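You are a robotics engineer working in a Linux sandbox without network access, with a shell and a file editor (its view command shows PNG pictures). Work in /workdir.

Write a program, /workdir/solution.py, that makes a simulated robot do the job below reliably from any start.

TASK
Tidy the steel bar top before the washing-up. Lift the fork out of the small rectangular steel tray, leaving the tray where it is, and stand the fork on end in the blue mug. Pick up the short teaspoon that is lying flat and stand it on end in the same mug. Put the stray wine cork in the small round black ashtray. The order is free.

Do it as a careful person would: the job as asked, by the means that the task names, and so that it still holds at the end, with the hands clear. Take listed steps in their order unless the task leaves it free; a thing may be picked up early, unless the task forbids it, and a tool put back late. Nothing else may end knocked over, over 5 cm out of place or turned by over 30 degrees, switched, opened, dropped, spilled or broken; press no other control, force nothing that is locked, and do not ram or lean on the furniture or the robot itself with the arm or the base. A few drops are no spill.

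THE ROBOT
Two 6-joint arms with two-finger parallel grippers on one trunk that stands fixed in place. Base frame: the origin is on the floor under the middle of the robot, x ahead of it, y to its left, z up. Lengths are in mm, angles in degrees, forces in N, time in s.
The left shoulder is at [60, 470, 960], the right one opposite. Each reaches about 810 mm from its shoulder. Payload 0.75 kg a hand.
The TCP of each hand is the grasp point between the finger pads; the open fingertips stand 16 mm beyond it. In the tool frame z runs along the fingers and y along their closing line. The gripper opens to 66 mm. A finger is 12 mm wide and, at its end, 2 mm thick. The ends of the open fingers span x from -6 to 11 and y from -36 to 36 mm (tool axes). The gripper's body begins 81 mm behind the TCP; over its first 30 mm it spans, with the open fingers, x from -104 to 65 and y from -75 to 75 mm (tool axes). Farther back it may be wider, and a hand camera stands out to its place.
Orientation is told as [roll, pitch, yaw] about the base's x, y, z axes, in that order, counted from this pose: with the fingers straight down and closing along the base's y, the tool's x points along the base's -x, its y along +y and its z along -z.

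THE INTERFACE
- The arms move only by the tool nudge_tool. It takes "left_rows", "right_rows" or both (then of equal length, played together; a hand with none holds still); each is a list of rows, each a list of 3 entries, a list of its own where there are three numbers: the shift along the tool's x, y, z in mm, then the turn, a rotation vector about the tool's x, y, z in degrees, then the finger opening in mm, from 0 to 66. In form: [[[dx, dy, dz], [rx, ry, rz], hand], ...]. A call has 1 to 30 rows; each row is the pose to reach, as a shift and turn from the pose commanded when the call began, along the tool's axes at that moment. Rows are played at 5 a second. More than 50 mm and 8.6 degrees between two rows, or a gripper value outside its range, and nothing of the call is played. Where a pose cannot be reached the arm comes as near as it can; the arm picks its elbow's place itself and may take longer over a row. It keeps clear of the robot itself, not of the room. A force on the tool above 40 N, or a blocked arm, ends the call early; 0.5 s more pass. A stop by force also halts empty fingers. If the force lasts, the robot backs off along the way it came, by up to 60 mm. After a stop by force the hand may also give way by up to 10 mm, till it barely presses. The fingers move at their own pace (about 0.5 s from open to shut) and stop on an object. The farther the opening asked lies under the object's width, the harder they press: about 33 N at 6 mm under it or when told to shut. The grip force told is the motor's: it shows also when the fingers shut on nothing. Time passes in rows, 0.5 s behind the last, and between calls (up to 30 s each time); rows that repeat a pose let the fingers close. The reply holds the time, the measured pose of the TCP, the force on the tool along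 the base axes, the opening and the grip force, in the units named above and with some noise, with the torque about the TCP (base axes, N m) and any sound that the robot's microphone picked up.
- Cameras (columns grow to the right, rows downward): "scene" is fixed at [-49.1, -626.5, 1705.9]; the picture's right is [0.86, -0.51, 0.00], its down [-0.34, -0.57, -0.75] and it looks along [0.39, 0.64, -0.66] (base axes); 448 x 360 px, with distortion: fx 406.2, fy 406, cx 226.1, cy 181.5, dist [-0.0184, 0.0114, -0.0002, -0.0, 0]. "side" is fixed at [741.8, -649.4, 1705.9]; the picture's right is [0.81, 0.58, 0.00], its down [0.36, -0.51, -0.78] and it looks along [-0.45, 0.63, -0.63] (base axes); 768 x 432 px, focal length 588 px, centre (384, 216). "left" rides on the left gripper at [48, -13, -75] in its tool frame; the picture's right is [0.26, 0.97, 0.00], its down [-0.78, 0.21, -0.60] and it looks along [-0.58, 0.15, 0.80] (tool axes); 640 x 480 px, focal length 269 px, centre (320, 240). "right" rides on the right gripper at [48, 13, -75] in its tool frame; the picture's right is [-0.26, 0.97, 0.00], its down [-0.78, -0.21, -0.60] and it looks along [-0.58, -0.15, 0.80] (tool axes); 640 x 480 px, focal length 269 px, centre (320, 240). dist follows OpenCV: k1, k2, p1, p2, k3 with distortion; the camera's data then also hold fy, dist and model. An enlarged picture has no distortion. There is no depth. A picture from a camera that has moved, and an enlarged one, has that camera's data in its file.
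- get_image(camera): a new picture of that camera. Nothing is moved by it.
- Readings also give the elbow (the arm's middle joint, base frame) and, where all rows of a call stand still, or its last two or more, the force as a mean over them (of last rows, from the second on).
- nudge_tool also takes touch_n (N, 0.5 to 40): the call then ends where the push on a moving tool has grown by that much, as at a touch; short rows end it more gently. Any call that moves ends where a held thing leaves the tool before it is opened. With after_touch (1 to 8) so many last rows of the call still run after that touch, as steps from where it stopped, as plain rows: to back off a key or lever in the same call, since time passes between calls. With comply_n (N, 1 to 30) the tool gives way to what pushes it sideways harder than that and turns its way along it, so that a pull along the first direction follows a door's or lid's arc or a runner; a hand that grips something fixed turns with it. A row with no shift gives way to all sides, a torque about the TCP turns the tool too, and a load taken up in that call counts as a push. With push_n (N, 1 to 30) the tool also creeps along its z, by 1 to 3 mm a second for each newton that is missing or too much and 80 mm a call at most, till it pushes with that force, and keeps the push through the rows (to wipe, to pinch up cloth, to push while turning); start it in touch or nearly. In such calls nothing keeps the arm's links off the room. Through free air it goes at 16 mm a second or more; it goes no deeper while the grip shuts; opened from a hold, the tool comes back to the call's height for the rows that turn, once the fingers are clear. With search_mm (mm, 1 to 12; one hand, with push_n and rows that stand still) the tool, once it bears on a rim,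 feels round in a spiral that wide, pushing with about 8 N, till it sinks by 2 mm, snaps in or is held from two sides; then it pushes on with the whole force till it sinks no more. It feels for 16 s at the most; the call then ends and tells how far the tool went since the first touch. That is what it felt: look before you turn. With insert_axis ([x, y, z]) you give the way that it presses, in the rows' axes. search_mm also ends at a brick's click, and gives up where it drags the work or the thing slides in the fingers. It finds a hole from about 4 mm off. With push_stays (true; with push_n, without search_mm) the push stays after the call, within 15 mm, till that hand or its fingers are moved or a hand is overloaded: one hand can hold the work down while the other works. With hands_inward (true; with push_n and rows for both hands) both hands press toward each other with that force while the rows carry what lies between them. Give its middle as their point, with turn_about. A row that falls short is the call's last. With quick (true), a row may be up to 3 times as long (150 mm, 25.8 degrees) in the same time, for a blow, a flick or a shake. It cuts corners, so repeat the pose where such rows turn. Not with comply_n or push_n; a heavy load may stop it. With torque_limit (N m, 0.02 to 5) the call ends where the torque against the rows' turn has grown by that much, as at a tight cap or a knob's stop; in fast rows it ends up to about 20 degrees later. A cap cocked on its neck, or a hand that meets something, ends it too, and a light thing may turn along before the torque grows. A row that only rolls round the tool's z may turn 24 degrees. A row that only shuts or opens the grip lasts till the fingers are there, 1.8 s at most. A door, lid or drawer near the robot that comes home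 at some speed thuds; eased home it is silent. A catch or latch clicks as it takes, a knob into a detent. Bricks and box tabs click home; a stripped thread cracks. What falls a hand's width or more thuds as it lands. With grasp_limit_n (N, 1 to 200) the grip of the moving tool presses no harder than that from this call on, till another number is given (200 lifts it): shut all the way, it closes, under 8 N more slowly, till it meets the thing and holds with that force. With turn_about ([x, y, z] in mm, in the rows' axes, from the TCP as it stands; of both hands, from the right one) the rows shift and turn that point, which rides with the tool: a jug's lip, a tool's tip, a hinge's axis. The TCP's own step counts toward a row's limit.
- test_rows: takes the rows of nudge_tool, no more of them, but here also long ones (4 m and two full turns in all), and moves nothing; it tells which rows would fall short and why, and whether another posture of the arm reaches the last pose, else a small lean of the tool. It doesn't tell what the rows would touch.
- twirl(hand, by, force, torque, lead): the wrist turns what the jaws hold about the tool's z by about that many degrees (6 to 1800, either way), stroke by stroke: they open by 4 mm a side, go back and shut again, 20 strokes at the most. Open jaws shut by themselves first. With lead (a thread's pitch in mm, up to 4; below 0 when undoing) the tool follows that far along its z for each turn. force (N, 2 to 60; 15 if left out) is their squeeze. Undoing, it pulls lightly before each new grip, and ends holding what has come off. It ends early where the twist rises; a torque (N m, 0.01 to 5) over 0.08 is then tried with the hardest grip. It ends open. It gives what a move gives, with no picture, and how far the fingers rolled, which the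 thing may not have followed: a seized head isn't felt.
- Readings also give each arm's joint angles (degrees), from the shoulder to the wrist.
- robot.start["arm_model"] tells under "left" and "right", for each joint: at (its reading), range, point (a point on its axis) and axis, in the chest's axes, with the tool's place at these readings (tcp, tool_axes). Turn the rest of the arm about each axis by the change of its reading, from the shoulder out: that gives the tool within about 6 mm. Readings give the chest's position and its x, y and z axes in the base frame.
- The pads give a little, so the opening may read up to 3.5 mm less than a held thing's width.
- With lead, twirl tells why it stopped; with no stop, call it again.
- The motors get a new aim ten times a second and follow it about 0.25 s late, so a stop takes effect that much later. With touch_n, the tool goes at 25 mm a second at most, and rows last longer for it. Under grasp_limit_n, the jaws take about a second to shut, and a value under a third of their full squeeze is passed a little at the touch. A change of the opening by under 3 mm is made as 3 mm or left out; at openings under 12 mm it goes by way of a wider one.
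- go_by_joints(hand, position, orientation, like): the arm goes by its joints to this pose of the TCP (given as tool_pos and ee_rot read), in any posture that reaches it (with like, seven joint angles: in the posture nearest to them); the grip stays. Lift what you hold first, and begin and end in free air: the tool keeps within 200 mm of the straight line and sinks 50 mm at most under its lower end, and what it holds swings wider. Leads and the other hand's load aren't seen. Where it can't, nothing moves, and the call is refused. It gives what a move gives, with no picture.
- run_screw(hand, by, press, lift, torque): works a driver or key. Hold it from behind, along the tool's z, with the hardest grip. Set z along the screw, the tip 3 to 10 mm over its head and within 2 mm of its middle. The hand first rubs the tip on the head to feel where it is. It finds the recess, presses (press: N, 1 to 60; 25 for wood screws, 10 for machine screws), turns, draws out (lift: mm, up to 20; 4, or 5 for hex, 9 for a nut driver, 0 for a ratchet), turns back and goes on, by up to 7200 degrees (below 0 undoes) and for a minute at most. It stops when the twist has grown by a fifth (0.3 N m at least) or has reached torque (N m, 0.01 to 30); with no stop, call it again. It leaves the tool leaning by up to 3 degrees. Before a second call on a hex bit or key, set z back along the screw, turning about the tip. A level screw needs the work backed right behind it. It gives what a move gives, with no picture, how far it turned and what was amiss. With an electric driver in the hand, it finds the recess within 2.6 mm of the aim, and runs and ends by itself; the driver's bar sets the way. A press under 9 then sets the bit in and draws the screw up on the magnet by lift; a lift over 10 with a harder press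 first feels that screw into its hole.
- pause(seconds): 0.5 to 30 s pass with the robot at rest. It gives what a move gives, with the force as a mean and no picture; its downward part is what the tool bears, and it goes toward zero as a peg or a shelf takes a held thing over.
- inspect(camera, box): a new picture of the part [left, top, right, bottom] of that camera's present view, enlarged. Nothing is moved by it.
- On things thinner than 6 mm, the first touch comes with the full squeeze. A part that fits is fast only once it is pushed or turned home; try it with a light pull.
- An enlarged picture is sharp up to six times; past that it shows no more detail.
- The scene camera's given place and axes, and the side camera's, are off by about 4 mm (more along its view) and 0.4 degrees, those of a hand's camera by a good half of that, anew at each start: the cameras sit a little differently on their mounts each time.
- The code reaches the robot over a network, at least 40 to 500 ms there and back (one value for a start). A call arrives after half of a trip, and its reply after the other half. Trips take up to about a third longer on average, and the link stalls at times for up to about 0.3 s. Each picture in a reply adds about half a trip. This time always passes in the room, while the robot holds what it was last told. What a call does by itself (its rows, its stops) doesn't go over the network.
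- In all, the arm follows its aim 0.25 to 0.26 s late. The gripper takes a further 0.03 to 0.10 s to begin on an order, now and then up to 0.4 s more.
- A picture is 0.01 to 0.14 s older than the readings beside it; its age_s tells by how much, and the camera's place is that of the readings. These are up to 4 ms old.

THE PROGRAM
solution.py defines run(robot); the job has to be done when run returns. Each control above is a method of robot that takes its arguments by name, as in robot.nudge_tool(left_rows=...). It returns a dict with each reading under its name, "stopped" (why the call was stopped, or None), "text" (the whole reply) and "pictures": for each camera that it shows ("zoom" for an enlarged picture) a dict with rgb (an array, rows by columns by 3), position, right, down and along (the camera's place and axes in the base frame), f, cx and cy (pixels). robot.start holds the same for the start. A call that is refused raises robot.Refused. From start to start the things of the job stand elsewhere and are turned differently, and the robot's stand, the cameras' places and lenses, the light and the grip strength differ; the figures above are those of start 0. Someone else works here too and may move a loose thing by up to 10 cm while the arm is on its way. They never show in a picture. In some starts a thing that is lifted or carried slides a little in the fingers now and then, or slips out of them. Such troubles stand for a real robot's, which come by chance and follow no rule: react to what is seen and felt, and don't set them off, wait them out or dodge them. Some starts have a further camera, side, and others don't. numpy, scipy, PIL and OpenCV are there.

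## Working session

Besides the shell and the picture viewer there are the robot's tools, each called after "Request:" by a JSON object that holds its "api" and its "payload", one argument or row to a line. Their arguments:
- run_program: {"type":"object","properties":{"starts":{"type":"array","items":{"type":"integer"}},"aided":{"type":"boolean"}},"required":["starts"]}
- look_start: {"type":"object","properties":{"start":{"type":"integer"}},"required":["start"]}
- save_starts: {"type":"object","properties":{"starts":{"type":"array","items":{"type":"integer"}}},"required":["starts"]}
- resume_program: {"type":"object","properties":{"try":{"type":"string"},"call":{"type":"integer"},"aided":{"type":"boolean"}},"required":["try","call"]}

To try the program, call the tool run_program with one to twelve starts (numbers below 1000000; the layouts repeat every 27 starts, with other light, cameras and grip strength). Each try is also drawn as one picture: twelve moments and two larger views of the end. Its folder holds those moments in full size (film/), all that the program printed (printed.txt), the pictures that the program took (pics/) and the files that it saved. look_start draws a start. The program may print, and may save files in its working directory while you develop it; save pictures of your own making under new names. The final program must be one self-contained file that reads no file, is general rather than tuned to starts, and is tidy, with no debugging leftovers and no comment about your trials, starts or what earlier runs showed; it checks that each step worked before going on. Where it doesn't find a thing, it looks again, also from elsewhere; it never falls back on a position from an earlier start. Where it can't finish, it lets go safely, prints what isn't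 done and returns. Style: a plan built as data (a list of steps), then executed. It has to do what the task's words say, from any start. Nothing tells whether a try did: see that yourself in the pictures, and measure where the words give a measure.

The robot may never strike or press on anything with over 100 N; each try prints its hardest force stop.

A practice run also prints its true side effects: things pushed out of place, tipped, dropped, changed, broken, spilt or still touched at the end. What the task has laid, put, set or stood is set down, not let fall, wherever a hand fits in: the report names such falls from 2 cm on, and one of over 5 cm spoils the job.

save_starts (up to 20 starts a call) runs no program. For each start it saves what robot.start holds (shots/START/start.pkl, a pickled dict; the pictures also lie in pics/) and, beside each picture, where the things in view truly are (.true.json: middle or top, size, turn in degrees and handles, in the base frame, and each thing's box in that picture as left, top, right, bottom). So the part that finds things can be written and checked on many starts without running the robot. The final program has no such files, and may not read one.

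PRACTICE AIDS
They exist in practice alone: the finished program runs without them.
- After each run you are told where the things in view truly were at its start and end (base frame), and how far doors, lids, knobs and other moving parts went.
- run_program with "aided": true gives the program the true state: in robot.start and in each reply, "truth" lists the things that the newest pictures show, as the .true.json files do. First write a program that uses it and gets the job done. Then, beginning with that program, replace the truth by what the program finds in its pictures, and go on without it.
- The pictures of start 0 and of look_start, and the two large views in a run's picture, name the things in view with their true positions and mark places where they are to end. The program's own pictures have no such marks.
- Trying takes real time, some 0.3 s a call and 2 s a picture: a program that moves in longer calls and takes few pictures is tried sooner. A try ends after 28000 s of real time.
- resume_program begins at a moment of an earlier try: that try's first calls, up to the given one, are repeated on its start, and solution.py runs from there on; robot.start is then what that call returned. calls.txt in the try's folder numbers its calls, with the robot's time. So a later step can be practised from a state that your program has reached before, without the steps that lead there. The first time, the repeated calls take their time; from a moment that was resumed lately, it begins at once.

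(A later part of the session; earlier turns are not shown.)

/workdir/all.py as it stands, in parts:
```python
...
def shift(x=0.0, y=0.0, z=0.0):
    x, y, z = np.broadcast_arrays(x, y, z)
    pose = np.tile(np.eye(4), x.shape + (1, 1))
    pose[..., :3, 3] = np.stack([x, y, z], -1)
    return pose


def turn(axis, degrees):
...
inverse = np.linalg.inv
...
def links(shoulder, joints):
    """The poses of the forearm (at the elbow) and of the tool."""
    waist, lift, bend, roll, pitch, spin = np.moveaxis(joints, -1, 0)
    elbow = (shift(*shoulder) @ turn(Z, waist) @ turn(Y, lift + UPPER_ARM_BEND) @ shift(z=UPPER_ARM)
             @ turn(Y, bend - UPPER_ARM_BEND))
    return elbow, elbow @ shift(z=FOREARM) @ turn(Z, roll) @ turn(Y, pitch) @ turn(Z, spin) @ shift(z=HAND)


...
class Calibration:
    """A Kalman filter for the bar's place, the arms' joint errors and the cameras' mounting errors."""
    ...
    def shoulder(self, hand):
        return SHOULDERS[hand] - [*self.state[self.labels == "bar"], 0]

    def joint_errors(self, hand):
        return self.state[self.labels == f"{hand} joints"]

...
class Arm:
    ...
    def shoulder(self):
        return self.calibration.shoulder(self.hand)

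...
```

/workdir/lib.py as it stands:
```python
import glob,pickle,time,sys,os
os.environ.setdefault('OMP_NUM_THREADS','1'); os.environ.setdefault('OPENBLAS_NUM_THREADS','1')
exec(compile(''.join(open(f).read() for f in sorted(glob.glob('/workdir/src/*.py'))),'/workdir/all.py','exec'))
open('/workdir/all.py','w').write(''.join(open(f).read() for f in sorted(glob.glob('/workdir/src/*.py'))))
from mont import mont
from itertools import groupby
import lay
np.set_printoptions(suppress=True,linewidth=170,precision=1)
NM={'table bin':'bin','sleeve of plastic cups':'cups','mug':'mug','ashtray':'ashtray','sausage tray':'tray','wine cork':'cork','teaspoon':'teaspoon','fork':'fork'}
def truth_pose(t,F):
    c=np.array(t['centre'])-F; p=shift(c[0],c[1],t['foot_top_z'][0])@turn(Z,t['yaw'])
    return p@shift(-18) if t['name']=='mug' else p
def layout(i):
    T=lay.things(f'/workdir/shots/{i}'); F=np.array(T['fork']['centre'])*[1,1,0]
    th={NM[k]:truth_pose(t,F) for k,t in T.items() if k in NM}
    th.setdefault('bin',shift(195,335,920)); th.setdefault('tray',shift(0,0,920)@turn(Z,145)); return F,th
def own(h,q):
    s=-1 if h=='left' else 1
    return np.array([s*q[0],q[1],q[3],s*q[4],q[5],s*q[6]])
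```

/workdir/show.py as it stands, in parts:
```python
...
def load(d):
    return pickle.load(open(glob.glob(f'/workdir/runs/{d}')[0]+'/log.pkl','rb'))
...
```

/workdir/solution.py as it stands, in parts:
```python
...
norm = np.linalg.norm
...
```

Request:
{"api": "run_program", "payload": {
  "starts": [65,66,67,68,69,70,71,72,73,74,75,76]
}}

```text
start 65: the program ran to its end; ended at 287 s after 161 calls; force stops 0; side effects: none; picture: runs/019_start65/film.png
truly, at the start (base frame, mm): fork middle [420.0, -230.0, 935.0], turned 178.0 degrees; mug middle [618.0, -62.0, 968.0], turned 113.0 degrees; teaspoon middle [370.0, -70.0, 927.0], turned -180.0 degrees; wine cork middle [424.0, 192.0, 931.0], turned -16.0 degrees; ashtray middle [386.0, 4.0, 934.0], turned -78.0 degrees; white beer tap middle [470.0, 535.0, 1275.0], turned to -0.0 degrees (shut 0.0, open 50.0); dark beer tap middle [470.0, 335.0, 1275.0], turned to 0.0 degrees (shut 0.0, open 50.0); amber beer tap middle [470.0, 690.0, 1275.0], turned to 0.0 degrees (shut 0.0, open 50.0); cherry beer tap middle [470.0, 225.0, 1275.0], turned to -0.0 degrees (shut 0.0, open 50.0); sleeve of plastic cups middle [525.0, 250.0, 1020.0], turned 0.0 degrees; sink spout middle [602.0, -602.0, 1035.0], turned to -26.0 degrees (shut -42.0, open 42.0); sausage tray middle [420.0, -230.0, 932.0], turned 145.0 degrees; spray bottle trigger middle [625.0, 313.0, 1113.0], turned to -0.0 degrees (shut 0.0, open 20.0); spray bottle middle [635.0, 285.0, 1039.0], turned -70.0 degrees; hot tap middle [679.0, -581.0, 967.0], turned to 0.0 degrees (shut 0.0, open 180.0)
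truly, at the end (base frame, mm): fork middle [652.0, -80.0, 1008.0], turned -176.0 degrees; mug middle [619.0, -62.0, 968.0], turned 113.0 degrees; teaspoon middle [651.0, -72.0, 993.0], turned -176.0 degrees; wine cork middle [388.0, 8.0, 939.0], turned -39.0 degrees; ashtray middle [387.0, 8.0, 934.0], turned -80.0 degrees; white beer tap middle [470.0, 535.0, 1275.0], turned to -0.0 degrees (shut 0.0, open 50.0); dark beer tap middle [470.0, 335.0, 1275.0], turned to 0.0 degrees (shut 0.0, open 50.0); amber beer tap middle [470.0, 690.0, 1275.0], turned to 0.0 degrees (shut 0.0, open 50.0); cherry beer tap middle [470.0, 225.0, 1275.0], turned to -0.0 degrees (shut 0.0, open 50.0); sleeve of plastic cups middle [525.0, 250.0, 1020.0], turned 0.0 degrees; sink spout middle [602.0, -602.0, 1035.0], turned to -26.0 degrees (shut -42.0, open 42.0); sausage tray middle [420.0, -230.0, 932.0], turned 145.0 degrees; spray bottle middle [635.0, 285.0, 1039.0], turned -70.0 degrees
truly, parts that move: white beer tap turns from 0 (shut) to 50 (open) degrees: -0 at the start, -0 to -0 on the way, -0 at the end; dark beer tap turns from 0 (shut) to 50 (open) degrees: 0 at the start, 0 to 0 on the way, 0 at the end; amber beer tap turns from 0 (shut) to 50 (open) degrees: 0 at the start, 0 to 0 on the way, 0 at the end; cherry beer tap turns from 0 (shut) to 50 (open) degrees: -0 at the start, -0 to -0 on the way, -0 at the end; sink spout turns from -42 (shut) to 42 (open) degrees: -26 at the start, -26 to -26 on the way, -26 at the end; spray bottle trigger turns from 0 (shut) to 20 (open) degrees: -0 at the start, -0 to -0 on the way, -0 at the end; hot tap turns from 0 (shut) to 180 (open) degrees: 0 at the start, 0 to 0 on the way, 0 at the end
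Setback: the fork has caught on something

start 66: the program ran to its end; ended at 290 s after 153 calls; force stops 0; side effects: none; picture: runs/019_start66/film.png
truly, at the start (base frame, mm): fork middle [420.0, -230.0, 935.0], turned 178.0 degrees; mug middle [610.0, -134.0, 968.0], turned -84.0 degrees; teaspoon middle [390.0, -25.0, 927.0], turned -163.0 degrees; wine cork middle [330.0, 75.0, 931.0], turned 83.0 degrees; ashtray middle [417.0, 235.0, 934.0], turned 73.0 degrees; white beer tap middle [470.0, 535.0, 1275.0], turned to -0.0 degrees (shut 0.0, open 50.0); dark beer tap middle [470.0, 335.0, 1275.0], turned to 0.0 degrees (shut 0.0, open 50.0); cherry beer tap middle [470.0, 225.0, 1275.0], turned to -0.0 degrees (shut 0.0, open 50.0); sleeve of plastic cups middle [525.0, 250.0, 1020.0], turned 0.0 degrees; sink spout middle [602.0, -602.0, 1035.0], turned to -26.0 degrees (shut -42.0, open 42.0); sausage tray middle [420.0, -230.0, 932.0], turned 145.0 degrees; spray bottle middle [635.0, 285.0, 1039.0], turned -70.0 degrees; hot tap middle [679.0, -581.0, 967.0], turned to 0.0 degrees (shut 0.0, open 180.0)
truly, at the end (base frame, mm): fork middle [629.0, -115.0, 1010.0], turned -175.0 degrees; mug middle [610.0, -134.0, 968.0], turned -84.0 degrees; teaspoon middle [632.0, -117.0, 991.0], turned 171.0 degrees; wine cork middle [415.0, 236.0, 939.0], turned -120.0 degrees; ashtray middle [417.0, 235.0, 934.0], turned 73.0 degrees; white beer tap middle [470.0, 535.0, 1275.0], turned to -0.0 degrees (shut 0.0, open 50.0); dark beer tap middle [470.0, 335.0, 1275.0], turned to 0.0 degrees (shut 0.0, open 50.0); cherry beer tap middle [470.0, 225.0, 1275.0], turned to -0.0 degrees (shut 0.0, open 50.0); sleeve of plastic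 cups middle [525.0, 250.0, 1020.0], turned 0.0 degrees; sink spout middle [602.0, -602.0, 1035.0], turned to -26.0 degrees (shut -42.0, open 42.0); sausage tray middle [420.0, -236.0, 932.0], turned 144.0 degrees; spray bottle middle [635.0, 285.0, 1039.0], turned -70.0 degrees
truly, parts that move: white beer tap turns from 0 (shut) to 50 (open) degrees: -0 at the start, -0 to -0 on the way, -0 at the end; dark beer tap turns from 0 (shut) to 50 (open) degrees: 0 at the start, 0 to 0 on the way, 0 at the end; cherry beer tap turns from 0 (shut) to 50 (open) degrees: -0 at the start, -0 to -0 on the way, -0 at the end; sink spout turns from -42 (shut) to 42 (open) degrees: -26 at the start, -26 to -26 on the way, -26 at the end; hot tap turns from 0 (shut) to 180 (open) degrees: 0 at the start, 0 to 0 on the way, 0 at the end; spray bottle trigger turns from 0 (shut) to 20 (open) degrees: -0 at the start, -0 to -0 on the way, -0 at the end

start 67: the program ran to its end; ended at 329 s after 186 calls; force stops 0; side effects: none; picture: runs/019_start67/film.png
truly, at the start (base frame, mm): fork middle [420.0, -230.0, 935.0], turned 178.0 degrees; mug middle [537.0, -60.0, 968.0], turned 0.0 degrees; teaspoon middle [353.0, -53.0, 927.0], turned -172.0 degrees; wine cork middle [429.0, 131.0, 931.0], turned -176.0 degrees; ashtray middle [320.0, 177.0, 934.0], turned -56.0 degrees; white beer tap middle [470.0, 535.0, 1275.0], turned to -0.0 degrees (shut 0.0, open 50.0); dark beer tap middle [470.0, 335.0, 1275.0], turned to 0.0 degrees (shut 0.0, open 50.0); cherry beer tap middle [470.0, 225.0, 1275.0], turned to -0.0 degrees (shut 0.0, open 50.0); sleeve of plastic cups middle [525.0, 250.0, 1020.0], turned 0.0 degrees; sink spout middle [602.0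, -602.0, 1035.0], turned to -26.0 degrees (shut -42.0, open 42.0); sausage tray middle [420.0, -230.0, 932.0], turned 145.0 degrees; spray bottle trigger middle [625.0, 313.0, 1113.0], turned to -0.0 degrees (shut 0.0, open 20.0); hot tap middle [679.0, -581.0, 967.0], turned to 0.0 degrees (shut 0.0, open 180.0)
truly, at the end (base frame, mm): fork middle [527.0, -34.0, 1007.0], turned -109.0 degrees; mug middle [537.0, -60.0, 968.0], turned 0.0 degrees; teaspoon middle [547.0, -64.0, 993.0], turned -165.0 degrees; wine cork middle [322.0, 180.0, 939.0], turned -179.0 degrees; ashtray middle [321.0, 179.0, 934.0], turned -56.0 degrees; white beer tap middle [470.0, 535.0, 1275.0], turned to -0.0 degrees (shut 0.0, open 50.0); dark beer tap middle [470.0, 335.0, 1275.0], turned to 0.0 degrees (shut 0.0, open 50.0); cherry beer tap middle [470.0, 225.0, 1275.0], turned to -0.0 degrees (shut 0.0, open 50.0); sleeve of plastic cups middle [525.0, 250.0, 1020.0], turned 0.0 degrees; sink spout middle [602.0, -602.0, 1035.0], turned to -26.0 degrees (shut -42.0, open 42.0); sausage tray middle [420.0, -228.0, 932.0], turned 145.0 degrees
truly, parts that move: white beer tap turns from 0 (shut) to 50 (open) degrees: -0 at the start, -0 to -0 on the way, -0 at the end; dark beer tap turns from 0 (shut) to 50 (open) degrees: 0 at the start, 0 to 0 on the way, 0 at the end; cherry beer tap turns from 0 (shut) to 50 (open) degrees: -0 at the start, -0 to -0 on the way, -0 at the end; sink spout turns from -42 (shut) to 42 (open) degrees: -26 at the start, -26 to -26 on the way, -26 at the end; spray bottle trigger turns from 0 (shut) to 20 (open) degrees: -0 at the start, -0 to -0 on the way, -0 at the end; hot tap turns from 0 (shut) to 180 (open) degrees: 0 at the start,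 0 to 0 on the way, 0 at the end
Setback: the right arm stopped: stopped in row 8 (right hand): the held thing left the tool; the commanded pose is now the measured one

start 68: the program ran to its end; ended at 313 s after 181 calls; force stops 0; side effects: none; picture: runs/019_start68/film.png
truly, at the start (base frame, mm): fork middle [470.0, -280.0, 935.0], turned 178.0 degrees; mug middle [696.0, -177.0, 968.0], turned -94.0 degrees; teaspoon middle [481.0, -93.0, 927.0], turned 164.0 degrees; wine cork middle [394.0, 32.0, 931.0], turned -110.0 degrees; ashtray middle [417.0, 152.0, 934.0], turned 39.0 degrees; white beer tap middle [520.0, 485.0, 1275.0], turned to -0.0 degrees (shut 0.0, open 50.0); amber beer tap middle [520.0, 640.0, 1275.0], turned to 0.0 degrees (shut 0.0, open 50.0); dark beer tap middle [520.0, 285.0, 1275.0], turned to 0.0 degrees (shut 0.0, open 50.0); sausage tray middle [470.0, -280.0, 932.0], turned 145.0 degrees; cherry beer tap middle [520.0, 175.0, 1275.0], turned to -0.0 degrees (shut 0.0, open 50.0); sleeve of plastic cups middle [575.0, 200.0, 1020.0], turned 0.0 degrees
truly, at the end (base frame, mm): fork middle [723.0, -167.0, 1008.0], turned 173.0 degrees; mug middle [696.0, -177.0, 968.0], turned -94.0 degrees; teaspoon middle [712.0, -140.0, 992.0], turned -136.0 degrees; wine cork middle [412.0, 153.0, 939.0], turned -63.0 degrees; ashtray middle [416.0, 151.0, 934.0], turned 37.0 degrees; white beer tap middle [520.0, 485.0, 1275.0], turned to -0.0 degrees (shut 0.0, open 50.0); amber beer tap middle [520.0, 640.0, 1275.0], turned to 0.0 degrees (shut 0.0, open 50.0); dark beer tap middle [520.0, 285.0, 1275.0], turned to 0.0 degrees (shut 0.0, open 50.0); sausage tray middle [470.0, -283.0, 932.0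], turned 145.0 degrees; cherry beer tap middle [520.0, 175.0, 1275.0], turned to -0.0 degrees (shut 0.0, open 50.0); sleeve of plastic cups middle [575.0, 200.0, 1020.0], turned 0.0 degrees; sink spout middle [652.0, -652.0, 1035.0], turned to -26.0 degrees (shut -42.0, open 42.0)
truly, parts that move: white beer tap turns from 0 (shut) to 50 (open) degrees: -0 at the start, -0 to -0 on the way, -0 at the end; amber beer tap turns from 0 (shut) to 50 (open) degrees: 0 at the start, 0 to 0 on the way, 0 at the end; dark beer tap turns from 0 (shut) to 50 (open) degrees: 0 at the start, 0 to 0 on the way, 0 at the end; cherry beer tap turns from 0 (shut) to 50 (open) degrees: -0 at the start, -0 to -0 on the way, -0 at the end; spray bottle trigger turns from 0 (shut) to 20 (open) degrees: -0 at the start, -0 to -0 on the way, -0 at the end; sink spout turns from -42 (shut) to 42 (open) degrees: -26 at the start, -26 to -26 on the way, -26 at the end

start 69: the program ran to its end; ended at 261 s after 154 calls; force stops 0; side effects: none; picture: runs/019_start69/film.png
truly, at the start (base frame, mm): fork middle [420.0, -230.0, 935.0], turned 178.0 degrees; mug middle [537.0, -60.0, 968.0], turned 0.0 degrees; teaspoon middle [396.0, -35.0, 927.0], turned -14.0 degrees; wine cork middle [405.0, 73.0, 931.0], turned -97.0 degrees; ashtray middle [388.0, 203.0, 934.0], turned -154.0 degrees; dark beer tap middle [470.0, 335.0, 1275.0], turned to 0.0 degrees (shut 0.0, open 50.0); cherry beer tap middle [470.0, 225.0, 1275.0], turned to -0.0 degrees (shut 0.0, open 50.0); sleeve of plastic cups middle [525.0, 250.0, 1020.0], turned 0.0 degrees; sink spout middle [602.0, -602.0, 1035.0], turned to -26.0 degrees (shut -42.0, open 42.0); sausage tray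 middle [420.0, -230.0, 932.0], turned 145.0 degrees; spray bottle trigger middle [625.0, 313.0, 1113.0], turned to -0.0 degrees (shut 0.0, open 20.0); spray bottle middle [635.0, 285.0, 1039.0], turned -70.0 degrees; hot tap middle [679.0, -581.0, 967.0], turned to 0.0 degrees (shut 0.0, open 180.0)
truly, at the end (base frame, mm): fork middle [545.0, -55.0, 1008.0], turned -176.0 degrees; mug middle [537.0, -60.0, 968.0], turned 0.0 degrees; teaspoon middle [545.0, -61.0, 992.0], turned 173.0 degrees; wine cork middle [387.0, 202.0, 939.0], turned -120.0 degrees; ashtray middle [388.0, 203.0, 934.0], turned -154.0 degrees; dark beer tap middle [470.0, 335.0, 1275.0], turned to 0.0 degrees (shut 0.0, open 50.0); cherry beer tap middle [470.0, 225.0, 1275.0], turned to -0.0 degrees (shut 0.0, open 50.0); sleeve of plastic cups middle [525.0, 250.0, 1020.0], turned 0.0 degrees; sink spout middle [602.0, -602.0, 1035.0], turned to -26.0 degrees (shut -42.0, open 42.0); spray bottle trigger middle [625.0, 313.0, 1113.0], turned to -0.0 degrees (shut 0.0, open 20.0); sausage tray middle [419.0, -237.0, 932.0], turned 144.0 degrees; spray bottle middle [635.0, 285.0, 1039.0], turned -70.0 degrees
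truly, parts that move: dark beer tap turns from 0 (shut) to 50 (open) degrees: 0 at the start, 0 to 0 on the way, 0 at the end; cherry beer tap turns from 0 (shut) to 50 (open) degrees: -0 at the start, -0 to -0 on the way, -0 at the end; sink spout turns from -42 (shut) to 42 (open) degrees: -26 at the start, -26 to -26 on the way, -26 at the end; spray bottle trigger turns from 0 (shut) to 20 (open) degrees: -0 at the start, -0 to -0 on the way, -0 at the end; hot tap turns from 0 (shut) to 180 (open) degrees: 0 at the start, 0 to 0 on the way, 0 at the end

start 70: the program ran to its end; ended at 331 s after 189 calls; force stops 0; side effects: none; picture: runs/019_start70/film.png
truly, at the start (base frame, mm): fork middle [420.0, -230.0, 935.0], turned 178.0 degrees; mug middle [628.0, -55.0, 968.0], turned -161.0 degrees; teaspoon middle [370.0, -70.0, 927.0], turned -180.0 degrees; wine cork middle [336.0, -16.0, 931.0], turned 50.0 degrees; ashtray middle [425.0, 140.0, 934.0], turned 43.0 degrees; white beer tap middle [470.0, 535.0, 1275.0], turned to -0.0 degrees (shut 0.0, open 50.0); dark beer tap middle [470.0, 335.0, 1275.0], turned to 0.0 degrees (shut 0.0, open 50.0); amber beer tap middle [470.0, 690.0, 1275.0], turned to 0.0 degrees (shut 0.0, open 50.0); cherry beer tap middle [470.0, 225.0, 1275.0], turned to -0.0 degrees (shut 0.0, open 50.0); sleeve of plastic cups middle [525.0, 250.0, 1020.0], turned 0.0 degrees; sausage tray middle [420.0, -230.0, 932.0], turned 145.0 degrees; spray bottle trigger middle [625.0, 313.0, 1113.0], turned to -0.0 degrees (shut 0.0, open 20.0); spray bottle middle [635.0, 285.0, 1039.0], turned -70.0 degrees; blonde beer tap middle [470.0, 840.0, 1275.0], turned to -0.0 degrees (shut 0.0, open 50.0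)
truly, at the end (base frame, mm): fork middle [659.0, -35.0, 1010.0], turned -133.0 degrees; mug middle [628.0, -55.0, 968.0], turned -161.0 degrees; teaspoon middle [660.0, -32.0, 991.0], turned -139.0 degrees; wine cork middle [418.0, 144.0, 939.0], turned 72.0 degrees; ashtray middle [422.0, 142.0, 934.0], turned 43.0 degrees; white beer tap middle [470.0, 535.0, 1275.0], turned to -0.0 degrees (shut 0.0, open 50.0); dark beer tap middle [470.0, 335.0, 1275.0], turned to 0.0 degrees (shut 0.0, open 50.0); amber beer tap middle [470.0, 690.0, 1275.0], turned to 0.0 degrees (shut 0.0, open 50.0); cherry beer tap middle [470.0, 225.0, 1275.0], turned to -0.0 degrees (shut 0.0, open 50.0); sleeve of plastic cups middle [525.0, 250.0, 1020.0], turned 0.0 degrees; sink spout middle [602.0, -602.0, 1035.0], turned to -26.0 degrees (shut -42.0, open 42.0); spray bottle trigger middle [625.0, 313.0, 1113.0], turned to -0.0 degrees (shut 0.0, open 20.0); sausage tray middle [422.0, -215.0, 932.0], turned 147.0 degrees; blonde beer tap middle [470.0, 840.0, 1275.0], turned to -0.0 degrees (shut 0.0, open 50.0); spray bottle middle [635.0, 285.0, 1039.0], turned -70.0 degrees
truly, parts that move: white beer tap turns from 0 (shut) to 50 (open) degrees: -0 at the start, -0 to -0 on the way, -0 at the end; dark beer tap turns from 0 (shut) to 50 (open) degrees: 0 at the start, 0 to 0 on the way, 0 at the end; amber beer tap turns from 0 (shut) to 50 (open) degrees: 0 at the start, 0 to 0 on the way, 0 at the end; cherry beer tap turns from 0 (shut) to 50 (open) degrees: -0 at the start, -0 to -0 on the way, -0 at the end; spray bottle trigger turns from 0 (shut) to 20 (open) degrees: -0 at the start, -0 to -0 on the way, -0 at the end; blonde beer tap turns from 0 (shut) to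 50 (open) degrees: -0 at the start, -0 to -0 on the way, -0 at the end; sink spout turns from -42 (shut) to 42 (open) degrees: -26 at the start, -26 to -26 on the way, -26 at the end
Setback: the right arm stopped: stopped in row 7 (right hand): the held thing left the tool; the commanded pose is now the measured one

start 71: the program ran to its end; ended at 301 s after 192 calls; force stops 0; side effects: none; picture: runs/019_start71/film.png
truly, at the start (base frame, mm): fork middle [420.0, -230.0, 935.0], turned 178.0 degrees; mug middle [630.0, -66.0, 968.0], turned 12.0 degrees; teaspoon middle [407.0, -24.0, 927.0], turned -54.0 degrees; wine cork middle [407.0, 166.0, 931.0], turned -91.0 degrees; ashtray middle [315.0, 171.0, 934.0], turned 96.0 degrees; cherry beer tap middle [470.0, 225.0, 1275.0], turned to -0.0 degrees (shut 0.0, open 50.0); dark beer tap middle [470.0, 335.0, 1275.0], turned to 0.0 degrees (shut 0.0, open 50.0); sleeve of plastic cups middle [525.0, 250.0, 1020.0], turned 0.0 degrees; sink spout middle [602.0, -602.0, 1035.0], turned to -26.0 degrees (shut -42.0, open 42.0); sausage tray middle [420.0, -230.0, 932.0], turned 145.0 degrees; spray bottle trigger middle [625.0, 313.0, 1113.0], turned to -0.0 degrees (shut 0.0, open 20.0); table bin middle [615.0, 105.0, 1005.0], turned 0.0 degrees; hot tap middle [679.0, -581.0, 967.0], turned to 0.0 degrees (shut 0.0, open 180.0)
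truly, at the end (base frame, mm): fork middle [638.0, -65.0, 1007.0], turned -168.0 degrees; mug middle [630.0, -66.0, 968.0], turned 12.0 degrees; teaspoon middle [626.0, -46.0, 994.0], turned -138.0 degrees; wine cork middle [314.0, 171.0, 939.0], turned -92.0 degrees; ashtray middle [312.0, 171.0, 934.0], turned 96.0 degrees; dark beer tap middle [470.0, 335.0, 1275.0], turned to 0.0 degrees (shut 0.0, open 50.0); cherry beer tap middle [470.0, 225.0, 1275.0], turned to -0.0 degrees (shut 0.0, open 50.0); sleeve of plastic cups middle [525.0, 250.0, 1020.0], turned 0.0 degrees; sink spout middle [602.0, -602.0, 1035.0], turned to -26.0 degrees (shut -42.0, open 42.0); sausage tray middle [421.0, -223.0, 932.0], turned 146.0 degrees; spray bottle middle [635.0, 285.0, 1039.0], turned -70.0 degrees
truly, parts that move: cherry beer tap turns from 0 (shut) to 50 (open) degrees: -0 at the start, -0 to -0 on the way, -0 at the end; dark beer tap turns from 0 (shut) to 50 (open) degrees: 0 at the start, 0 to 0 on the way, 0 at the end; sink spout turns from -42 (shut) to 42 (open) degrees: -26 at the start, -26 to -26 on the way, -26 at the end; spray bottle trigger turns from 0 (shut) to 20 (open) degrees: -0 at the start, -0 to -0 on the way, -0 at the end; hot tap turns from 0 (shut) to 180 (open) degrees: 0 at the start, 0 to 0 on the way, 0 at the end; white beer tap turns from 0 (shut) to 50 (open) degrees: -0 at the start, -0 to -0 on the way, -0 at the end; bucket handle turns from 0 (shut) to 240 (open) degrees: -0 at the start, -0 to -0 on the way, -0 at the end

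start 72: the program ran to its end; ended at 303 s after 172 calls; force stops 0; side effects: none; picture: runs/019_start72/film.png
truly, at the start (base frame, mm): fork middle [470.0, -280.0, 935.0], turned 178.0 degrees; mug middle [672.0, -147.0, 968.0], turned -55.0 degrees; teaspoon middle [384.0, -106.0, 928.0], turned 170.0 degrees; wine cork middle [427.0, 66.0, 931.0], turned -93.0 degrees; ashtray middle [391.0, 215.0, 934.0], turned -76.0 degrees; white beer tap middle [520.0, 485.0, 1275.0], turned to -0.0 degrees (shut 0.0, open 50.0); dark beer tap middle [520.0, 285.0, 1275.0], turned to 0.0 degrees (shut 0.0, open 50.0); sausage tray middle [470.0, -280.0, 932.0], turned 145.0 degrees; cherry beer tap middle [520.0, 175.0, 1275.0], turned to -0.0 degrees (shut 0.0, open 50.0); sleeve of plastic cups middle [575.0, 200.0, 1020.0], turned 0.0 degrees; sink spout middle [652.0, -652.0, 1035.0], turned to -26.0 degrees (shut -42.0, open 42.0); spray bottle trigger middle [675.0, 263.0, 1113.0], turned to -0.0 degrees (shut 0.0, open 20.0)
truly, at the end (base frame, mm): fork middle [683.0, -137.0, 1011.0], turned 180.0 degrees; mug middle [672.0, -147.0, 968.0], turned -55.0 degrees; teaspoon middle [686.0, -133.0, 991.0], turned 178.0 degrees; wine cork middle [389.0, 215.0, 939.0], turned -171.0 degrees; ashtray middle [391.0, 212.0, 934.0], turned -75.0 degrees; white beer tap middle [520.0, 485.0, 1275.0], turned to -0.0 degrees (shut 0.0, open 50.0); dark beer tap middle [520.0, 285.0, 1275.0], turned to 0.0 degrees (shut 0.0, open 50.0); sausage tray middle [470.0, -280.0, 932.0], turned 145.0 degrees; cherry beer tap middle [520.0, 175.0, 1275.0], turned to -0.0 degrees (shut 0.0, open 50.0); sleeve of plastic cups middle [575.0, 200.0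, 1020.0], turned 0.0 degrees; sink spout middle [652.0, -652.0, 1035.0], turned to -26.0 degrees (shut -42.0, open 42.0); spray bottle trigger middle [675.0, 263.0, 1113.0], turned to -0.0 degrees (shut 0.0, open 20.0)
truly, parts that move: white beer tap turns from 0 (shut) to 50 (open) degrees: -0 at the start, -0 to -0 on the way, -0 at the end; dark beer tap turns from 0 (shut) to 50 (open) degrees: 0 at the start, 0 to 0 on the way, 0 at the end; cherry beer tap turns from 0 (shut) to 50 (open) degrees: -0 at the start, -0 to -0 on the way, -0 at the end; sink spout turns from -42 (shut) to 42 (open) degrees: -26 at the start, -26 to -26 on the way, -26 at the end; spray bottle trigger turns from 0 (shut) to 20 (open) degrees: -0 at the start, -0 to -0 on the way, -0 at the end; hot tap turns from 0 (shut) to 180 (open) degrees: 0 at the start, 0 to 0 on the way, 0 at the end

start 73: the program ran to its end; ended at 294 s after 158 calls; force stops 0; side effects: none; picture: runs/019_start73/film.png
truly, at the start (base frame, mm): fork middle [470.0, -130.0, 935.0], turned 178.0 degrees; mug middle [587.0, 40.0, 968.0], turned 0.0 degrees; teaspoon middle [436.0, 44.0, 927.0], turned 12.0 degrees; wine cork middle [438.0, 170.0, 931.0], turned 21.0 degrees; ashtray middle [442.0, 262.0, 934.0], turned 147.0 degrees; cherry beer tap middle [520.0, 325.0, 1275.0], turned to -0.0 degrees (shut 0.0, open 50.0); sink spout middle [652.0, -502.0, 1035.0], turned to -26.0 degrees (shut -42.0, open 42.0); dark beer tap middle [520.0, 435.0, 1275.0], turned to 0.0 degrees (shut 0.0, open 50.0); sleeve of plastic cups middle [575.0, 350.0, 1020.0], turned 0.0 degrees; sausage tray middle [470.0, -130.0, 932.0], turned 145.0 degrees
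truly, at the end (base frame, mm): fork middle [591.0, 55.0, 1007.0], turned -147.0 degrees; mug middle [587.0, 40.0, 968.0], turned 0.0 degrees; teaspoon middle [587.0, 19.0, 993.0], turned 141.0 degrees; wine cork middle [441.0, 266.0, 939.0], turned 29.0 degrees; ashtray middle [440.0, 266.0, 934.0], turned 147.0 degrees; dark beer tap middle [520.0, 435.0, 1275.0], turned to 0.0 degrees (shut 0.0, open 50.0); cherry beer tap middle [520.0, 325.0, 1275.0], turned to -0.0 degrees (shut 0.0, open 50.0); sleeve of plastic cups middle [575.0, 350.0, 1020.0], turned 0.0 degrees; sink spout middle [652.0, -502.0, 1035.0], turned to -26.0 degrees (shut -42.0, open 42.0); spray bottle middle [685.0, 385.0, 1039.0], turned -70.0 degrees
truly, parts that move: cherry beer tap turns from 0 (shut) to 50 (open) degrees: -0 at the start, -0 to -0 on the way, -0 at the end; sink spout turns from -42 (shut) to 42 (open) degrees: -26 at the start, -26 to -26 on the way, -26 at the end; dark beer tap turns from 0 (shut) to 50 (open) degrees: 0 at the start, 0 to 0 on the way, 0 at the end; spray bottle trigger turns from 0 (shut) to 20 (open) degrees: -0 at the start, -0 to -0 on the way, -0 at the end; hot tap turns from 0 (shut) to 180 (open) degrees: 0 at the start, 0 to 0 on the way, 0 at the end

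start 74: the program ran to its end; ended at 319 s after 156 calls; force stops 0; side effects: none; picture: runs/019_start74/film.png
truly, at the start (base frame, mm): fork middle [420.0, -230.0, 935.0], turned 178.0 degrees; mug middle [641.0, -71.0, 968.0], turned -126.0 degrees; teaspoon middle [341.0, -43.0, 927.0], turned 150.0 degrees; wine cork middle [319.0, 59.0, 931.0], turned -76.0 degrees; ashtray middle [348.0, 277.0, 934.0], turned -149.0 degrees; cherry beer tap middle [470.0, 225.0, 1275.0], turned to -0.0 degrees (shut 0.0, open 50.0); dark beer tap middle [470.0, 335.0, 1275.0], turned to 0.0 degrees (shut 0.0, open 50.0); sleeve of plastic cups middle [525.0, 250.0, 1020.0], turned 0.0 degrees; sink spout middle [602.0, -602.0, 1035.0], turned to -26.0 degrees (shut -42.0, open 42.0); sausage tray middle [420.0, -230.0, 932.0], turned 145.0 degrees; table bin middle [615.0, 105.0, 1005.0], turned 0.0 degrees; spray bottle trigger middle [625.0, 313.0, 1113.0], turned to -0.0 degrees (shut 0.0, open 20.0); hot tap middle [679.0, -581.0, 967.0], turned to 0.0 degrees (shut 0.0, open 180.0); spray bottle middle [635.0, 285.0, 1039.0], turned -70.0 degrees
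truly, at the end (base frame, mm): fork middle [675.0, -46.0, 1007.0], turned -158.0 degrees; mug middle [641.0, -71.0, 968.0], turned -127.0 degrees; teaspoon middle [677.0, -54.0, 993.0], turned -178.0 degrees; wine cork middle [346.0, 280.0, 939.0], turned -96.0 degrees; ashtray middle [343.0, 278.0, 934.0], turned -149.0 degrees; white beer tap middle [470.0, 535.0, 1275.0], turned to -0.0 degrees (shut 0.0, open 50.0); dark beer tap middle [470.0, 335.0, 1275.0], turned to 0.0 degrees (shut 0.0, open 50.0); amber beer tap middle [470.0, 690.0, 1275.0], turned to 0.0 degrees (shut 0.0, open 50.0); cherry beer tap middle [470.0, 225.0, 1275.0], turned to -0.0 degrees (shut 0.0, open 50.0); sleeve of plastic cups middle [525.0, 250.0, 1020.0], turned 0.0 degrees; sink spout middle [602.0, -602.0, 1035.0], turned to -26.0 degrees (shut -42.0, open 42.0); spray bottle trigger middle [625.0, 313.0, 1113.0], turned to -0.0 degrees (shut 0.0, open 20.0); sausage tray middle [421.0, -228.0, 932.0], turned 145.0 degrees; blonde beer tap middle [470.0, 840.0, 1275.0], turned to -0.0 degrees (shut 0.0, open 50.0); spray bottle middle [635.0, 285.0, 1039.0], turned -70.0 degrees
truly, parts that move: cherry beer tap turns from 0 (shut) to 50 (open) degrees: -0 at the start, -0 to -0 on the way, -0 at the end; dark beer tap turns from 0 (shut) to 50 (open) degrees: 0 at the start, 0 to 0 on the way, 0 at the end; sink spout turns from -42 (shut) to 42 (open) degrees: -26 at the start, -26 to -26 on the way, -26 at the end; spray bottle trigger turns from 0 (shut) to 20 (open) degrees: -0 at the start, -0 to -0 on the way, -0 at the end; hot tap turns from 0 (shut) to 180 (open) degrees: 0 at the start, 0 to 0 on the way, 0 at the end; white beer tap turns from 0 (shut) to 50 (open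) degrees: -0 at the start, -0 to -0 on the way, -0 at the end; amber beer tap turns from 0 (shut) to 50 (open) degrees: 0 at the start, 0 to 0 on the way, 0 at the end; blonde beer tap turns from 0 (shut) to 50 (open) degrees: -0 at the start, -0 to -0 on the way, -0 at the end
Setback: the cork is not seen under the hand

start 75: the program ran to its end; ended at 240 s after 152 calls; force stops 0; side effects: none; picture: runs/019_start75/film.png
truly, at the start (base frame, mm): fork middle [420.0, -180.0, 935.0], turned 178.0 degrees; mug middle [537.0, -10.0, 968.0], turned 0.0 degrees; teaspoon middle [345.0, 16.0, 927.0], turned -2.0 degrees; wine cork middle [453.0, 226.0, 931.0], turned -124.0 degrees; ashtray middle [336.0, 298.0, 934.0], turned -31.0 degrees; cherry beer tap middle [470.0, 275.0, 1275.0], turned to -0.0 degrees (shut 0.0, open 50.0); dark beer tap middle [470.0, 385.0, 1275.0], turned to 0.0 degrees (shut 0.0, open 50.0); sleeve of plastic cups middle [525.0, 300.0, 1020.0], turned 0.0 degrees; sink spout middle [602.0, -552.0, 1035.0], turned to -26.0 degrees (shut -42.0, open 42.0); spray bottle trigger middle [625.0, 363.0, 1113.0], turned to -0.0 degrees (shut 0.0, open 20.0); sausage tray middle [420.0, -180.0, 932.0], turned 145.0 degrees; table bin middle [615.0, 155.0, 1005.0], turned 0.0 degrees; spray bottle middle [635.0, 335.0, 1039.0], turned -70.0 degrees; white beer tap middle [470.0, 585.0, 1275.0], turned to -0.0 degrees (shut 0.0, open 50.0); hot tap middle [679.0, -531.0, 967.0], turned to 0.0 degrees (shut 0.0, open 180.0)
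truly, at the end (base frame, mm): fork middle [543.0, 5.0, 1009.0], turned -161.0 degrees; mug middle [537.0, -10.0, 968.0], turned 0.0 degrees; teaspoon middle [535.0, -28.0, 991.0], turned 166.0 degrees; wine cork middle [333.0, 302.0, 939.0], turned -62.0 degrees; ashtray middle [333.0, 296.0, 934.0], turned -31.0 degrees; dark beer tap middle [470.0, 385.0, 1275.0], turned to 0.0 degrees (shut 0.0, open 50.0); white beer tap middle [470.0, 585.0, 1275.0], turned to -0.0 degrees (shut 0.0, open 50.0); cherry beer tap middle [470.0, 275.0, 1275.0], turned to -0.0 degrees (shut 0.0, open 50.0); sleeve of plastic cups middle [525.0, 300.0, 1020.0], turned 0.0 degrees; spray bottle trigger middle [625.0, 363.0, 1113.0], turned to -0.0 degrees (shut 0.0, open 20.0); sink spout middle [602.0, -552.0, 1035.0], turned to -26.0 degrees (shut -42.0, open 42.0); spray bottle middle [635.0, 335.0, 1039.0], turned -70.0 degrees; sausage tray middle [420.0, -174.0, 932.0], turned 146.0 degrees; hot tap middle [679.0, -531.0, 967.0], turned to 0.0 degrees (shut 0.0, open 180.0)
truly, parts that move: cherry beer tap turns from 0 (shut) to 50 (open) degrees: -0 at the start, -0 to -0 on the way, -0 at the end; dark beer tap turns from 0 (shut) to 50 (open) degrees: 0 at the start, 0 to 0 on the way, 0 at the end; sink spout turns from -42 (shut) to 42 (open) degrees: -26 at the start, -26 to -26 on the way, -26 at the end; spray bottle trigger turns from 0 (shut) to 20 (open) degrees: -0 at the start, -0 to -0 on the way, -0 at the end; white beer tap turns from 0 (shut) to 50 (open) degrees: -0 at the start, -0 to -0 on the way, -0 at the end; hot tap turns from 0 (shut) to 180 (open) degrees: 0 at the start, 0 to 0 on the way, 0 at the end

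start 76: the program ran to its end; ended at 252 s after 141 calls; force stops 0; side effects: none; picture: runs/019_start76/film.png
truly, at the start (base frame, mm): fork middle [420.0, -230.0, 935.0], turned 178.0 degrees; mug middle [628.0, -69.0, 968.0], turned -27.0 degrees; teaspoon middle [406.0, -74.0, 927.0], turned -177.0 degrees; wine cork middle [392.0, -24.0, 931.0], turned 4.0 degrees; ashtray middle [418.0, 186.0, 934.0], turned 8.0 degrees; dark beer tap middle [470.0, 335.0, 1275.0], turned to 0.0 degrees (shut 0.0, open 50.0); cherry beer tap middle [470.0, 225.0, 1275.0], turned to -0.0 degrees (shut 0.0, open 50.0); sleeve of plastic cups middle [525.0, 250.0, 1020.0], turned 0.0 degrees; sink spout middle [602.0, -602.0, 1035.0], turned to -26.0 degrees (shut -42.0, open 42.0); sausage tray middle [420.0, -230.0, 932.0], turned 145.0 degrees; spray bottle middle [635.0, 285.0, 1039.0], turned -70.0 degrees; hot tap middle [679.0, -581.0, 967.0], turned to 0.0 degrees (shut 0.0, open 180.0)
truly, at the end (base frame, mm): fork middle [633.0, -61.0, 1010.0], turned -177.0 degrees; mug middle [628.0, -69.0, 968.0], turned -27.0 degrees; teaspoon middle [637.0, -61.0, 991.0], turned -176.0 degrees; wine cork middle [415.0, 186.0, 939.0], turned 75.0 degrees; ashtray middle [418.0, 186.0, 934.0], turned 9.0 degrees; dark beer tap middle [470.0, 335.0, 1275.0], turned to 0.0 degrees (shut 0.0, open 50.0); cherry beer tap middle [470.0, 225.0, 1275.0], turned to -0.0 degrees (shut 0.0, open 50.0); sleeve of plastic cups middle [525.0, 250.0, 1020.0], turned 0.0 degrees; sink spout middle [602.0, -602.0, 1035.0], turned to -26.0 degrees (shut -42.0, open 42.0); sausage tray middle [420.0, -230.0, 932.0], turned 145.0 degrees; spray bottle middle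 [635.0, 285.0, 1039.0], turned -70.0 degrees
truly, parts that move: dark beer tap turns from 0 (shut) to 50 (open) degrees: 0 at the start, 0 to 0 on the way, 0 at the end; cherry beer tap turns from 0 (shut) to 50 (open) degrees: -0 at the start, -0 to -0 on the way, -0 at the end; sink spout turns from -42 (shut) to 42 (open) degrees: -26 at the start, -26 to -26 on the way, -26 at the end; hot tap turns from 0 (shut) to 180 (open) degrees: 0 at the start, 0 to 0 on the way, 0 at the end
```

```bash
cd /workdir; cp solution.py final_v3.py; cat > t57.py <<'E'
from show import *
for d in sorted(sum([glob.glob('/workdir/runs/'+g) for g in sys.argv[1:]],[])):
    try: L=pickle.load(open(d+'/log.pkl','rb'))
    except Exception: continue
    C=L['calls']; last=None; out=[]
    for i,c in enumerate(C):
        if 'tray' in c['truth']:
            p=np.array(c['truth']['tray']['centre'][:2])
            if last is not None and norm(p-last)>1.1:
                kind=c['name'] if c['steps'] is None else f"{len(c['args'].get('right_rows',c['args'].get('left_rows')))}r g{c['args'].get('right_rows',c['args'].get('left_rows'))[-1][2]:.0f}"
                out.append(f"{i+1} {c['phase']} {kind} {p-last}")
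            last=p
    g=[i for i,c in enumerate(C) if c['phase']=='take fork' and c['steps'] is not None and list(c['args'].values())[0][-1][2]==0 and len(list(c['args'].values())[0])==4]
    info=''
    if g:
        i=g[0]; h=C[i]['steps'][0]
        info='Fz '+' '.join(f"{C[k]['reply'][h+'_contact_force'][2]:.0f}/{C[k]['reply'][h+'_tool_pos'][2]:.1f}" for k in range(i-4,i+1) if C[k]['steps'] is not None)
    print(os.path.basename(d),info,'|',' ; '.join(out))
E
python3 t57.py '01[2-8]*'
```

```text
012_start19 Fz 8/941.8 16/941.7 18/941.7 -1/942.0 1/941.5 | 126 take fork 4r g0 [1. 3.]
012_start22 Fz 8/940.4 9/939.9 16/939.9 -1/940.1 0/939.9 | 126 take fork 4r g0 [-1. -5.]
012_start23 Fz 6/940.5 11/938.5 16/938.4 -4/938.7 6/938.6 | 
012_start26 Fz 7/941.7 15/941.5 18/941.4 0/941.5 5/941.7 | 158 take fork 4r g0 [1. 5.]
012_start27 Fz 5/940.2 12/939.1 16/938.9 -2/939.2 2/939.2 | 
012_start28 Fz 6/942.9 8/942.9 10/942.7 -2/943.1 3/943.4 | 
013_start29 Fz 3/941.8 5/939.7 11/939.5 -6/943.0 1/944.1 | 
013_start30 Fz 6/944.4 14/941.7 18/941.6 2/941.8 0/941.6 | 198 take fork 4r g0 [0. 5.]
013_start31 Fz 7/943.3 6/940.0 13/939.4 -1/939.4 1/939.4 | 
013_start32 Fz 5/941.2 11/940.6 14/940.6 2/940.8 7/940.6 | 
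013_start33 Fz 8/941.9 11/939.9 18/939.7 2/939.9 9/939.8 | 166 take fork 4r g0 [0. 5.]
013_start34 Fz 6/942.2 12/941.2 16/941.2 -4/941.4 0/941.4 | 
013_start35 Fz 10/941.1 17/941.0 20/940.8 -0/941.0 5/941.1 | 124 take fork 4r g0 [1. 2.]
013_start36 Fz 6/942.5 8/939.5 13/939.4 2/939.4 -0/939.5 | 
013_start37 Fz 7/942.7 11/941.0 17/940.8 -0/941.0 7/940.9 | 
013_start38 Fz 11/939.9 14/939.8 19/939.7 4/939.9 4/940.1 | 129 take fork 4r g0 [0. 5.]
013_start39 Fz 7/941.9 11/940.9 18/940.8 -0/941.0 -0/941.1 | 
013_start40 Fz 4/942.3 3/940.6 9/940.2 -7/944.8 -6/947.5 | 
014_start23 Fz 6/940.7 9/939.9 16/939.7 2/939.9 4/939.6 | 157 take fork 4r g0 [1. 5.]
014_start26 Fz 7/941.3 15/940.5 17/940.5 7/940.6 10/940.6 | 
014_start27 Fz 10/939.8 15/939.8 18/939.9 6/940.0 12/939.9 | 160 take fork 4r g0 [1. 7.]
014_start28 Fz 8/941.1 9/941.1 12/941.1 2/941.1 2/941.6 | 
014_start32 Fz 9/941.5 14/941.4 19/941.4 5/941.6 5/941.8 | 128 take fork 4r g0 [0. 4.]
014_start34 Fz 13/941.1 16/941.1 17/941.2 -2/941.3 6/941.3 | 
014_start35 Fz 8/941.1 16/940.9 17/941.0 5/941.1 6/941.1 | 125 take fork 4r g0 [1. 8.]
014_start40 Fz 4/940.0 8/939.9 12/939.8 -3/940.2 -0/940.3 | 
016_start44 Fz 10/940.4 16/940.3 17/940.3 5/940.4 6/940.5 | 231 take fork 4r g0 [1. 2.]
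016_start50 Fz 14/938.7 15/938.6 17/938.9 7/939.0 2/939.0 | 258 take fork 4r g0 [1. 7.] ; 292 take fork 4r g0 [1. 5.]
016_start51 Fz 13/941.6 10/941.5 18/941.5 -1/941.7 9/941.7 | 153 take fork 4r g0 [-1. -8.]
018_start53 Fz 6/942.0 14/940.5 16/940.5 3/940.6 8/940.7 | 161 take fork 4r g0 [1. 2.]
018_start63 Fz 9/940.4 13/940.3 17/940.4 4/940.5 3/940.5 | 
```

View /workdir/runs/019_start70/film.png

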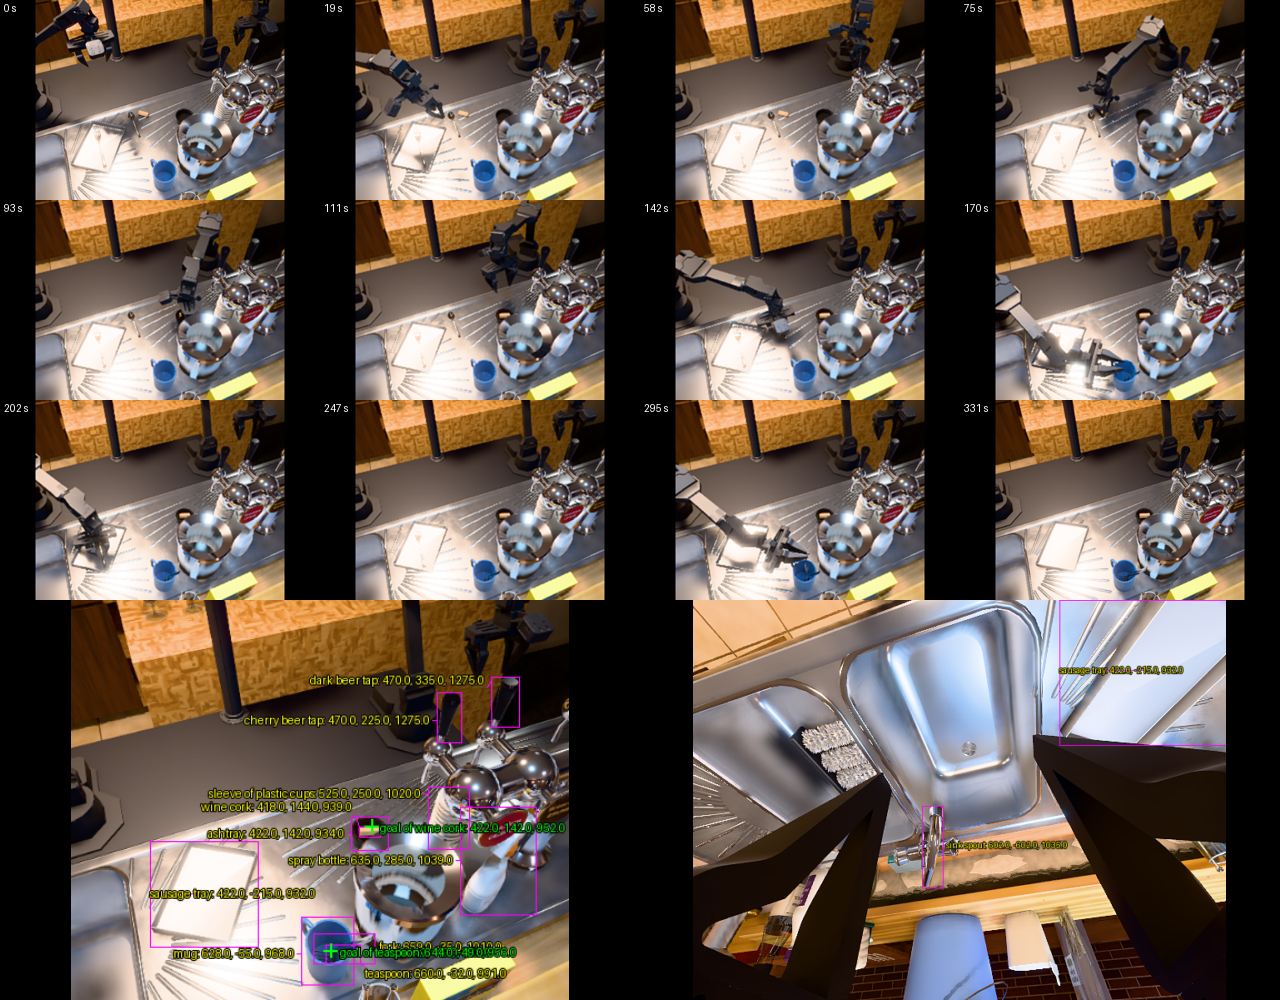

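```bash
cd /workdir; cat > t58.py <<'E'
from show import *
res={'fork':[],'teaspoon':[]}
for d in sorted(sum([glob.glob('/workdir/runs/'+g) for g in sys.argv[1:]],[])):
    try: L=pickle.load(open(d+'/log.pkl','rb'))
    except Exception: continue
    C=L['calls']; F=L.get('F')
    if F is None: continue
    F=F-[2,1.3,0]
    for n in res:
        for i,c in enumerate(C):
            if c['phase']=='take '+n and c['steps'] is not None and list(c['args'].values())[0][-1][2]==0 and list(C[i-1]['args'].values())[0][-1][2]>0:
                if n not in C[i-1]['truth'] or n not in c['truth']: continue
                h=c['steps'][0]; cal=Calibration(); cal.state=c['state']
                T0,T1=[links(cal.shoulder(h),own(h,k['reply'][h+'_joint angles'])+cal.joint_errors(h))[1] for k in (C[i-1],c)]
                def side(t,T):
                    P=shift(*(np.array(t['centre'])-F))@turn(Z,t['yaw']); return (inverse(P)@T@shift(z=10))[:2,3]
                a,b=side(C[i-1]['truth'][n],T0),side(c['truth'][n],T1)
                res[n].append((a[1]-b[1],a[1],C[i-1]['reply'][h+'_finger_gap'],c['reply'][h+'_finger_gap']))
for n,r in res.items():
    r=np.array(r); print(n,len(r)); print(' rel',np.sort(r[:,0])); print(' abs',np.sort(r[:,1])); print(' gap',r[:,2].min(),r[:,2].max(),'held',np.sort(r[:,3]))
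E
python3 t58.py '01[1-8]*'
```

```text
fork 43
 rel [-4.1 -3.2 -2.9 -2.4 -2.3 -2.2 -2.  -1.9 -1.6 -1.5 -1.1 -1.  -0.9 -0.9 -0.8 -0.8 -0.7 -0.5 -0.4 -0.4 -0.3 -0.2 -0.1 -0.1  0.   0.   0.1  0.5  0.5  0.8  0.9  1.2  1.3
  1.3  1.6  1.6  1.7  1.8  2.2  2.3  3.   3.5  3.8]
 abs [-3.2 -2.6 -2.3 -2.3 -2.1 -2.1 -2.  -1.9 -1.7 -1.7 -1.5 -1.5 -1.4 -1.4 -1.2 -1.1 -0.9 -0.9 -0.8 -0.8 -0.6 -0.6 -0.5 -0.4 -0.2 -0.1 -0.1 -0.1 -0.  -0.   0.1  0.1  0.2
  0.4  0.5  0.8  0.8  1.   1.1  1.3  1.4  1.5  1.8]
 gap 29.4 30.9 held [0.  0.  7.8 7.8 7.8 7.9 8.  8.  8.1 8.1 8.2 8.2 8.4 8.5 8.5 8.6 8.6 8.7 8.7 8.7 8.8 8.8 8.8 8.9 8.9 8.9 8.9 9.  9.  9.  9.  9.  9.  9.  9.  9.  9.  9.  9.  9.1 9.2 9.2
 9.5]
teaspoon 66
 rel [-6.  -3.7 -2.8 -2.6 -2.3 -2.2 -2.1 -2.  -1.9 -1.9 -1.5 -1.4 -1.4 -1.2 -1.1 -1.1 -1.1 -1.  -0.9 -0.9 -0.8 -0.7 -0.6 -0.6 -0.6 -0.5 -0.5 -0.4 -0.2 -0.1 -0.1 -0.  -0.
  0.1  0.1  0.2  0.2  0.3  0.3  0.3  0.4  0.4  0.4  0.4  0.7  0.9  1.   1.   1.   1.   1.2  1.3  1.5  1.5  1.8  1.9  1.9  2.1  2.6  2.9  3.2  3.3  3.4  4.1  4.3  4.7]
 abs [-54.5  -9.1  -4.6  -3.9  -3.   -2.8  -2.4  -2.4  -2.3  -2.2  -2.1  -1.3  -1.3  -1.2  -1.2  -1.1  -1.1  -1.1  -0.9  -0.8  -0.7  -0.7  -0.7  -0.5  -0.5  -0.5  -0.5  -0.5
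  -0.5  -0.4  -0.4  -0.4  -0.1  -0.    0.1   0.1   0.2   0.3   0.4   0.5   0.5   0.6   0.6   0.6   0.7   0.7   0.8   0.9   1.    1.2   1.2   1.2   1.3   1.5   1.5   1.6
   1.7   1.7   1.8   1.9   2.1   2.1   2.4   2.5   2.9   3. ]
 gap 29.2 30.5 held [0.  0.  0.  0.  0.  0.  0.  6.5 6.5 6.6 6.7 6.7 6.8 6.8 6.8 6.8 6.8 6.9 6.9 6.9 6.9 7.  7.  7.  7.  7.  7.  7.  7.  7.  7.1 7.1 7.1 7.2 7.2 7.3 7.3 7.3 7.3 7.3 7.3 7.3
 7.4 7.4 7.4 7.4 7.4 7.5 7.5 7.5 7.5 7.6 7.7 7.7 7.8 7.9 7.9 7.9 7.9 7.9 8.  8.1 8.1 8.1 8.1 8.3]
```

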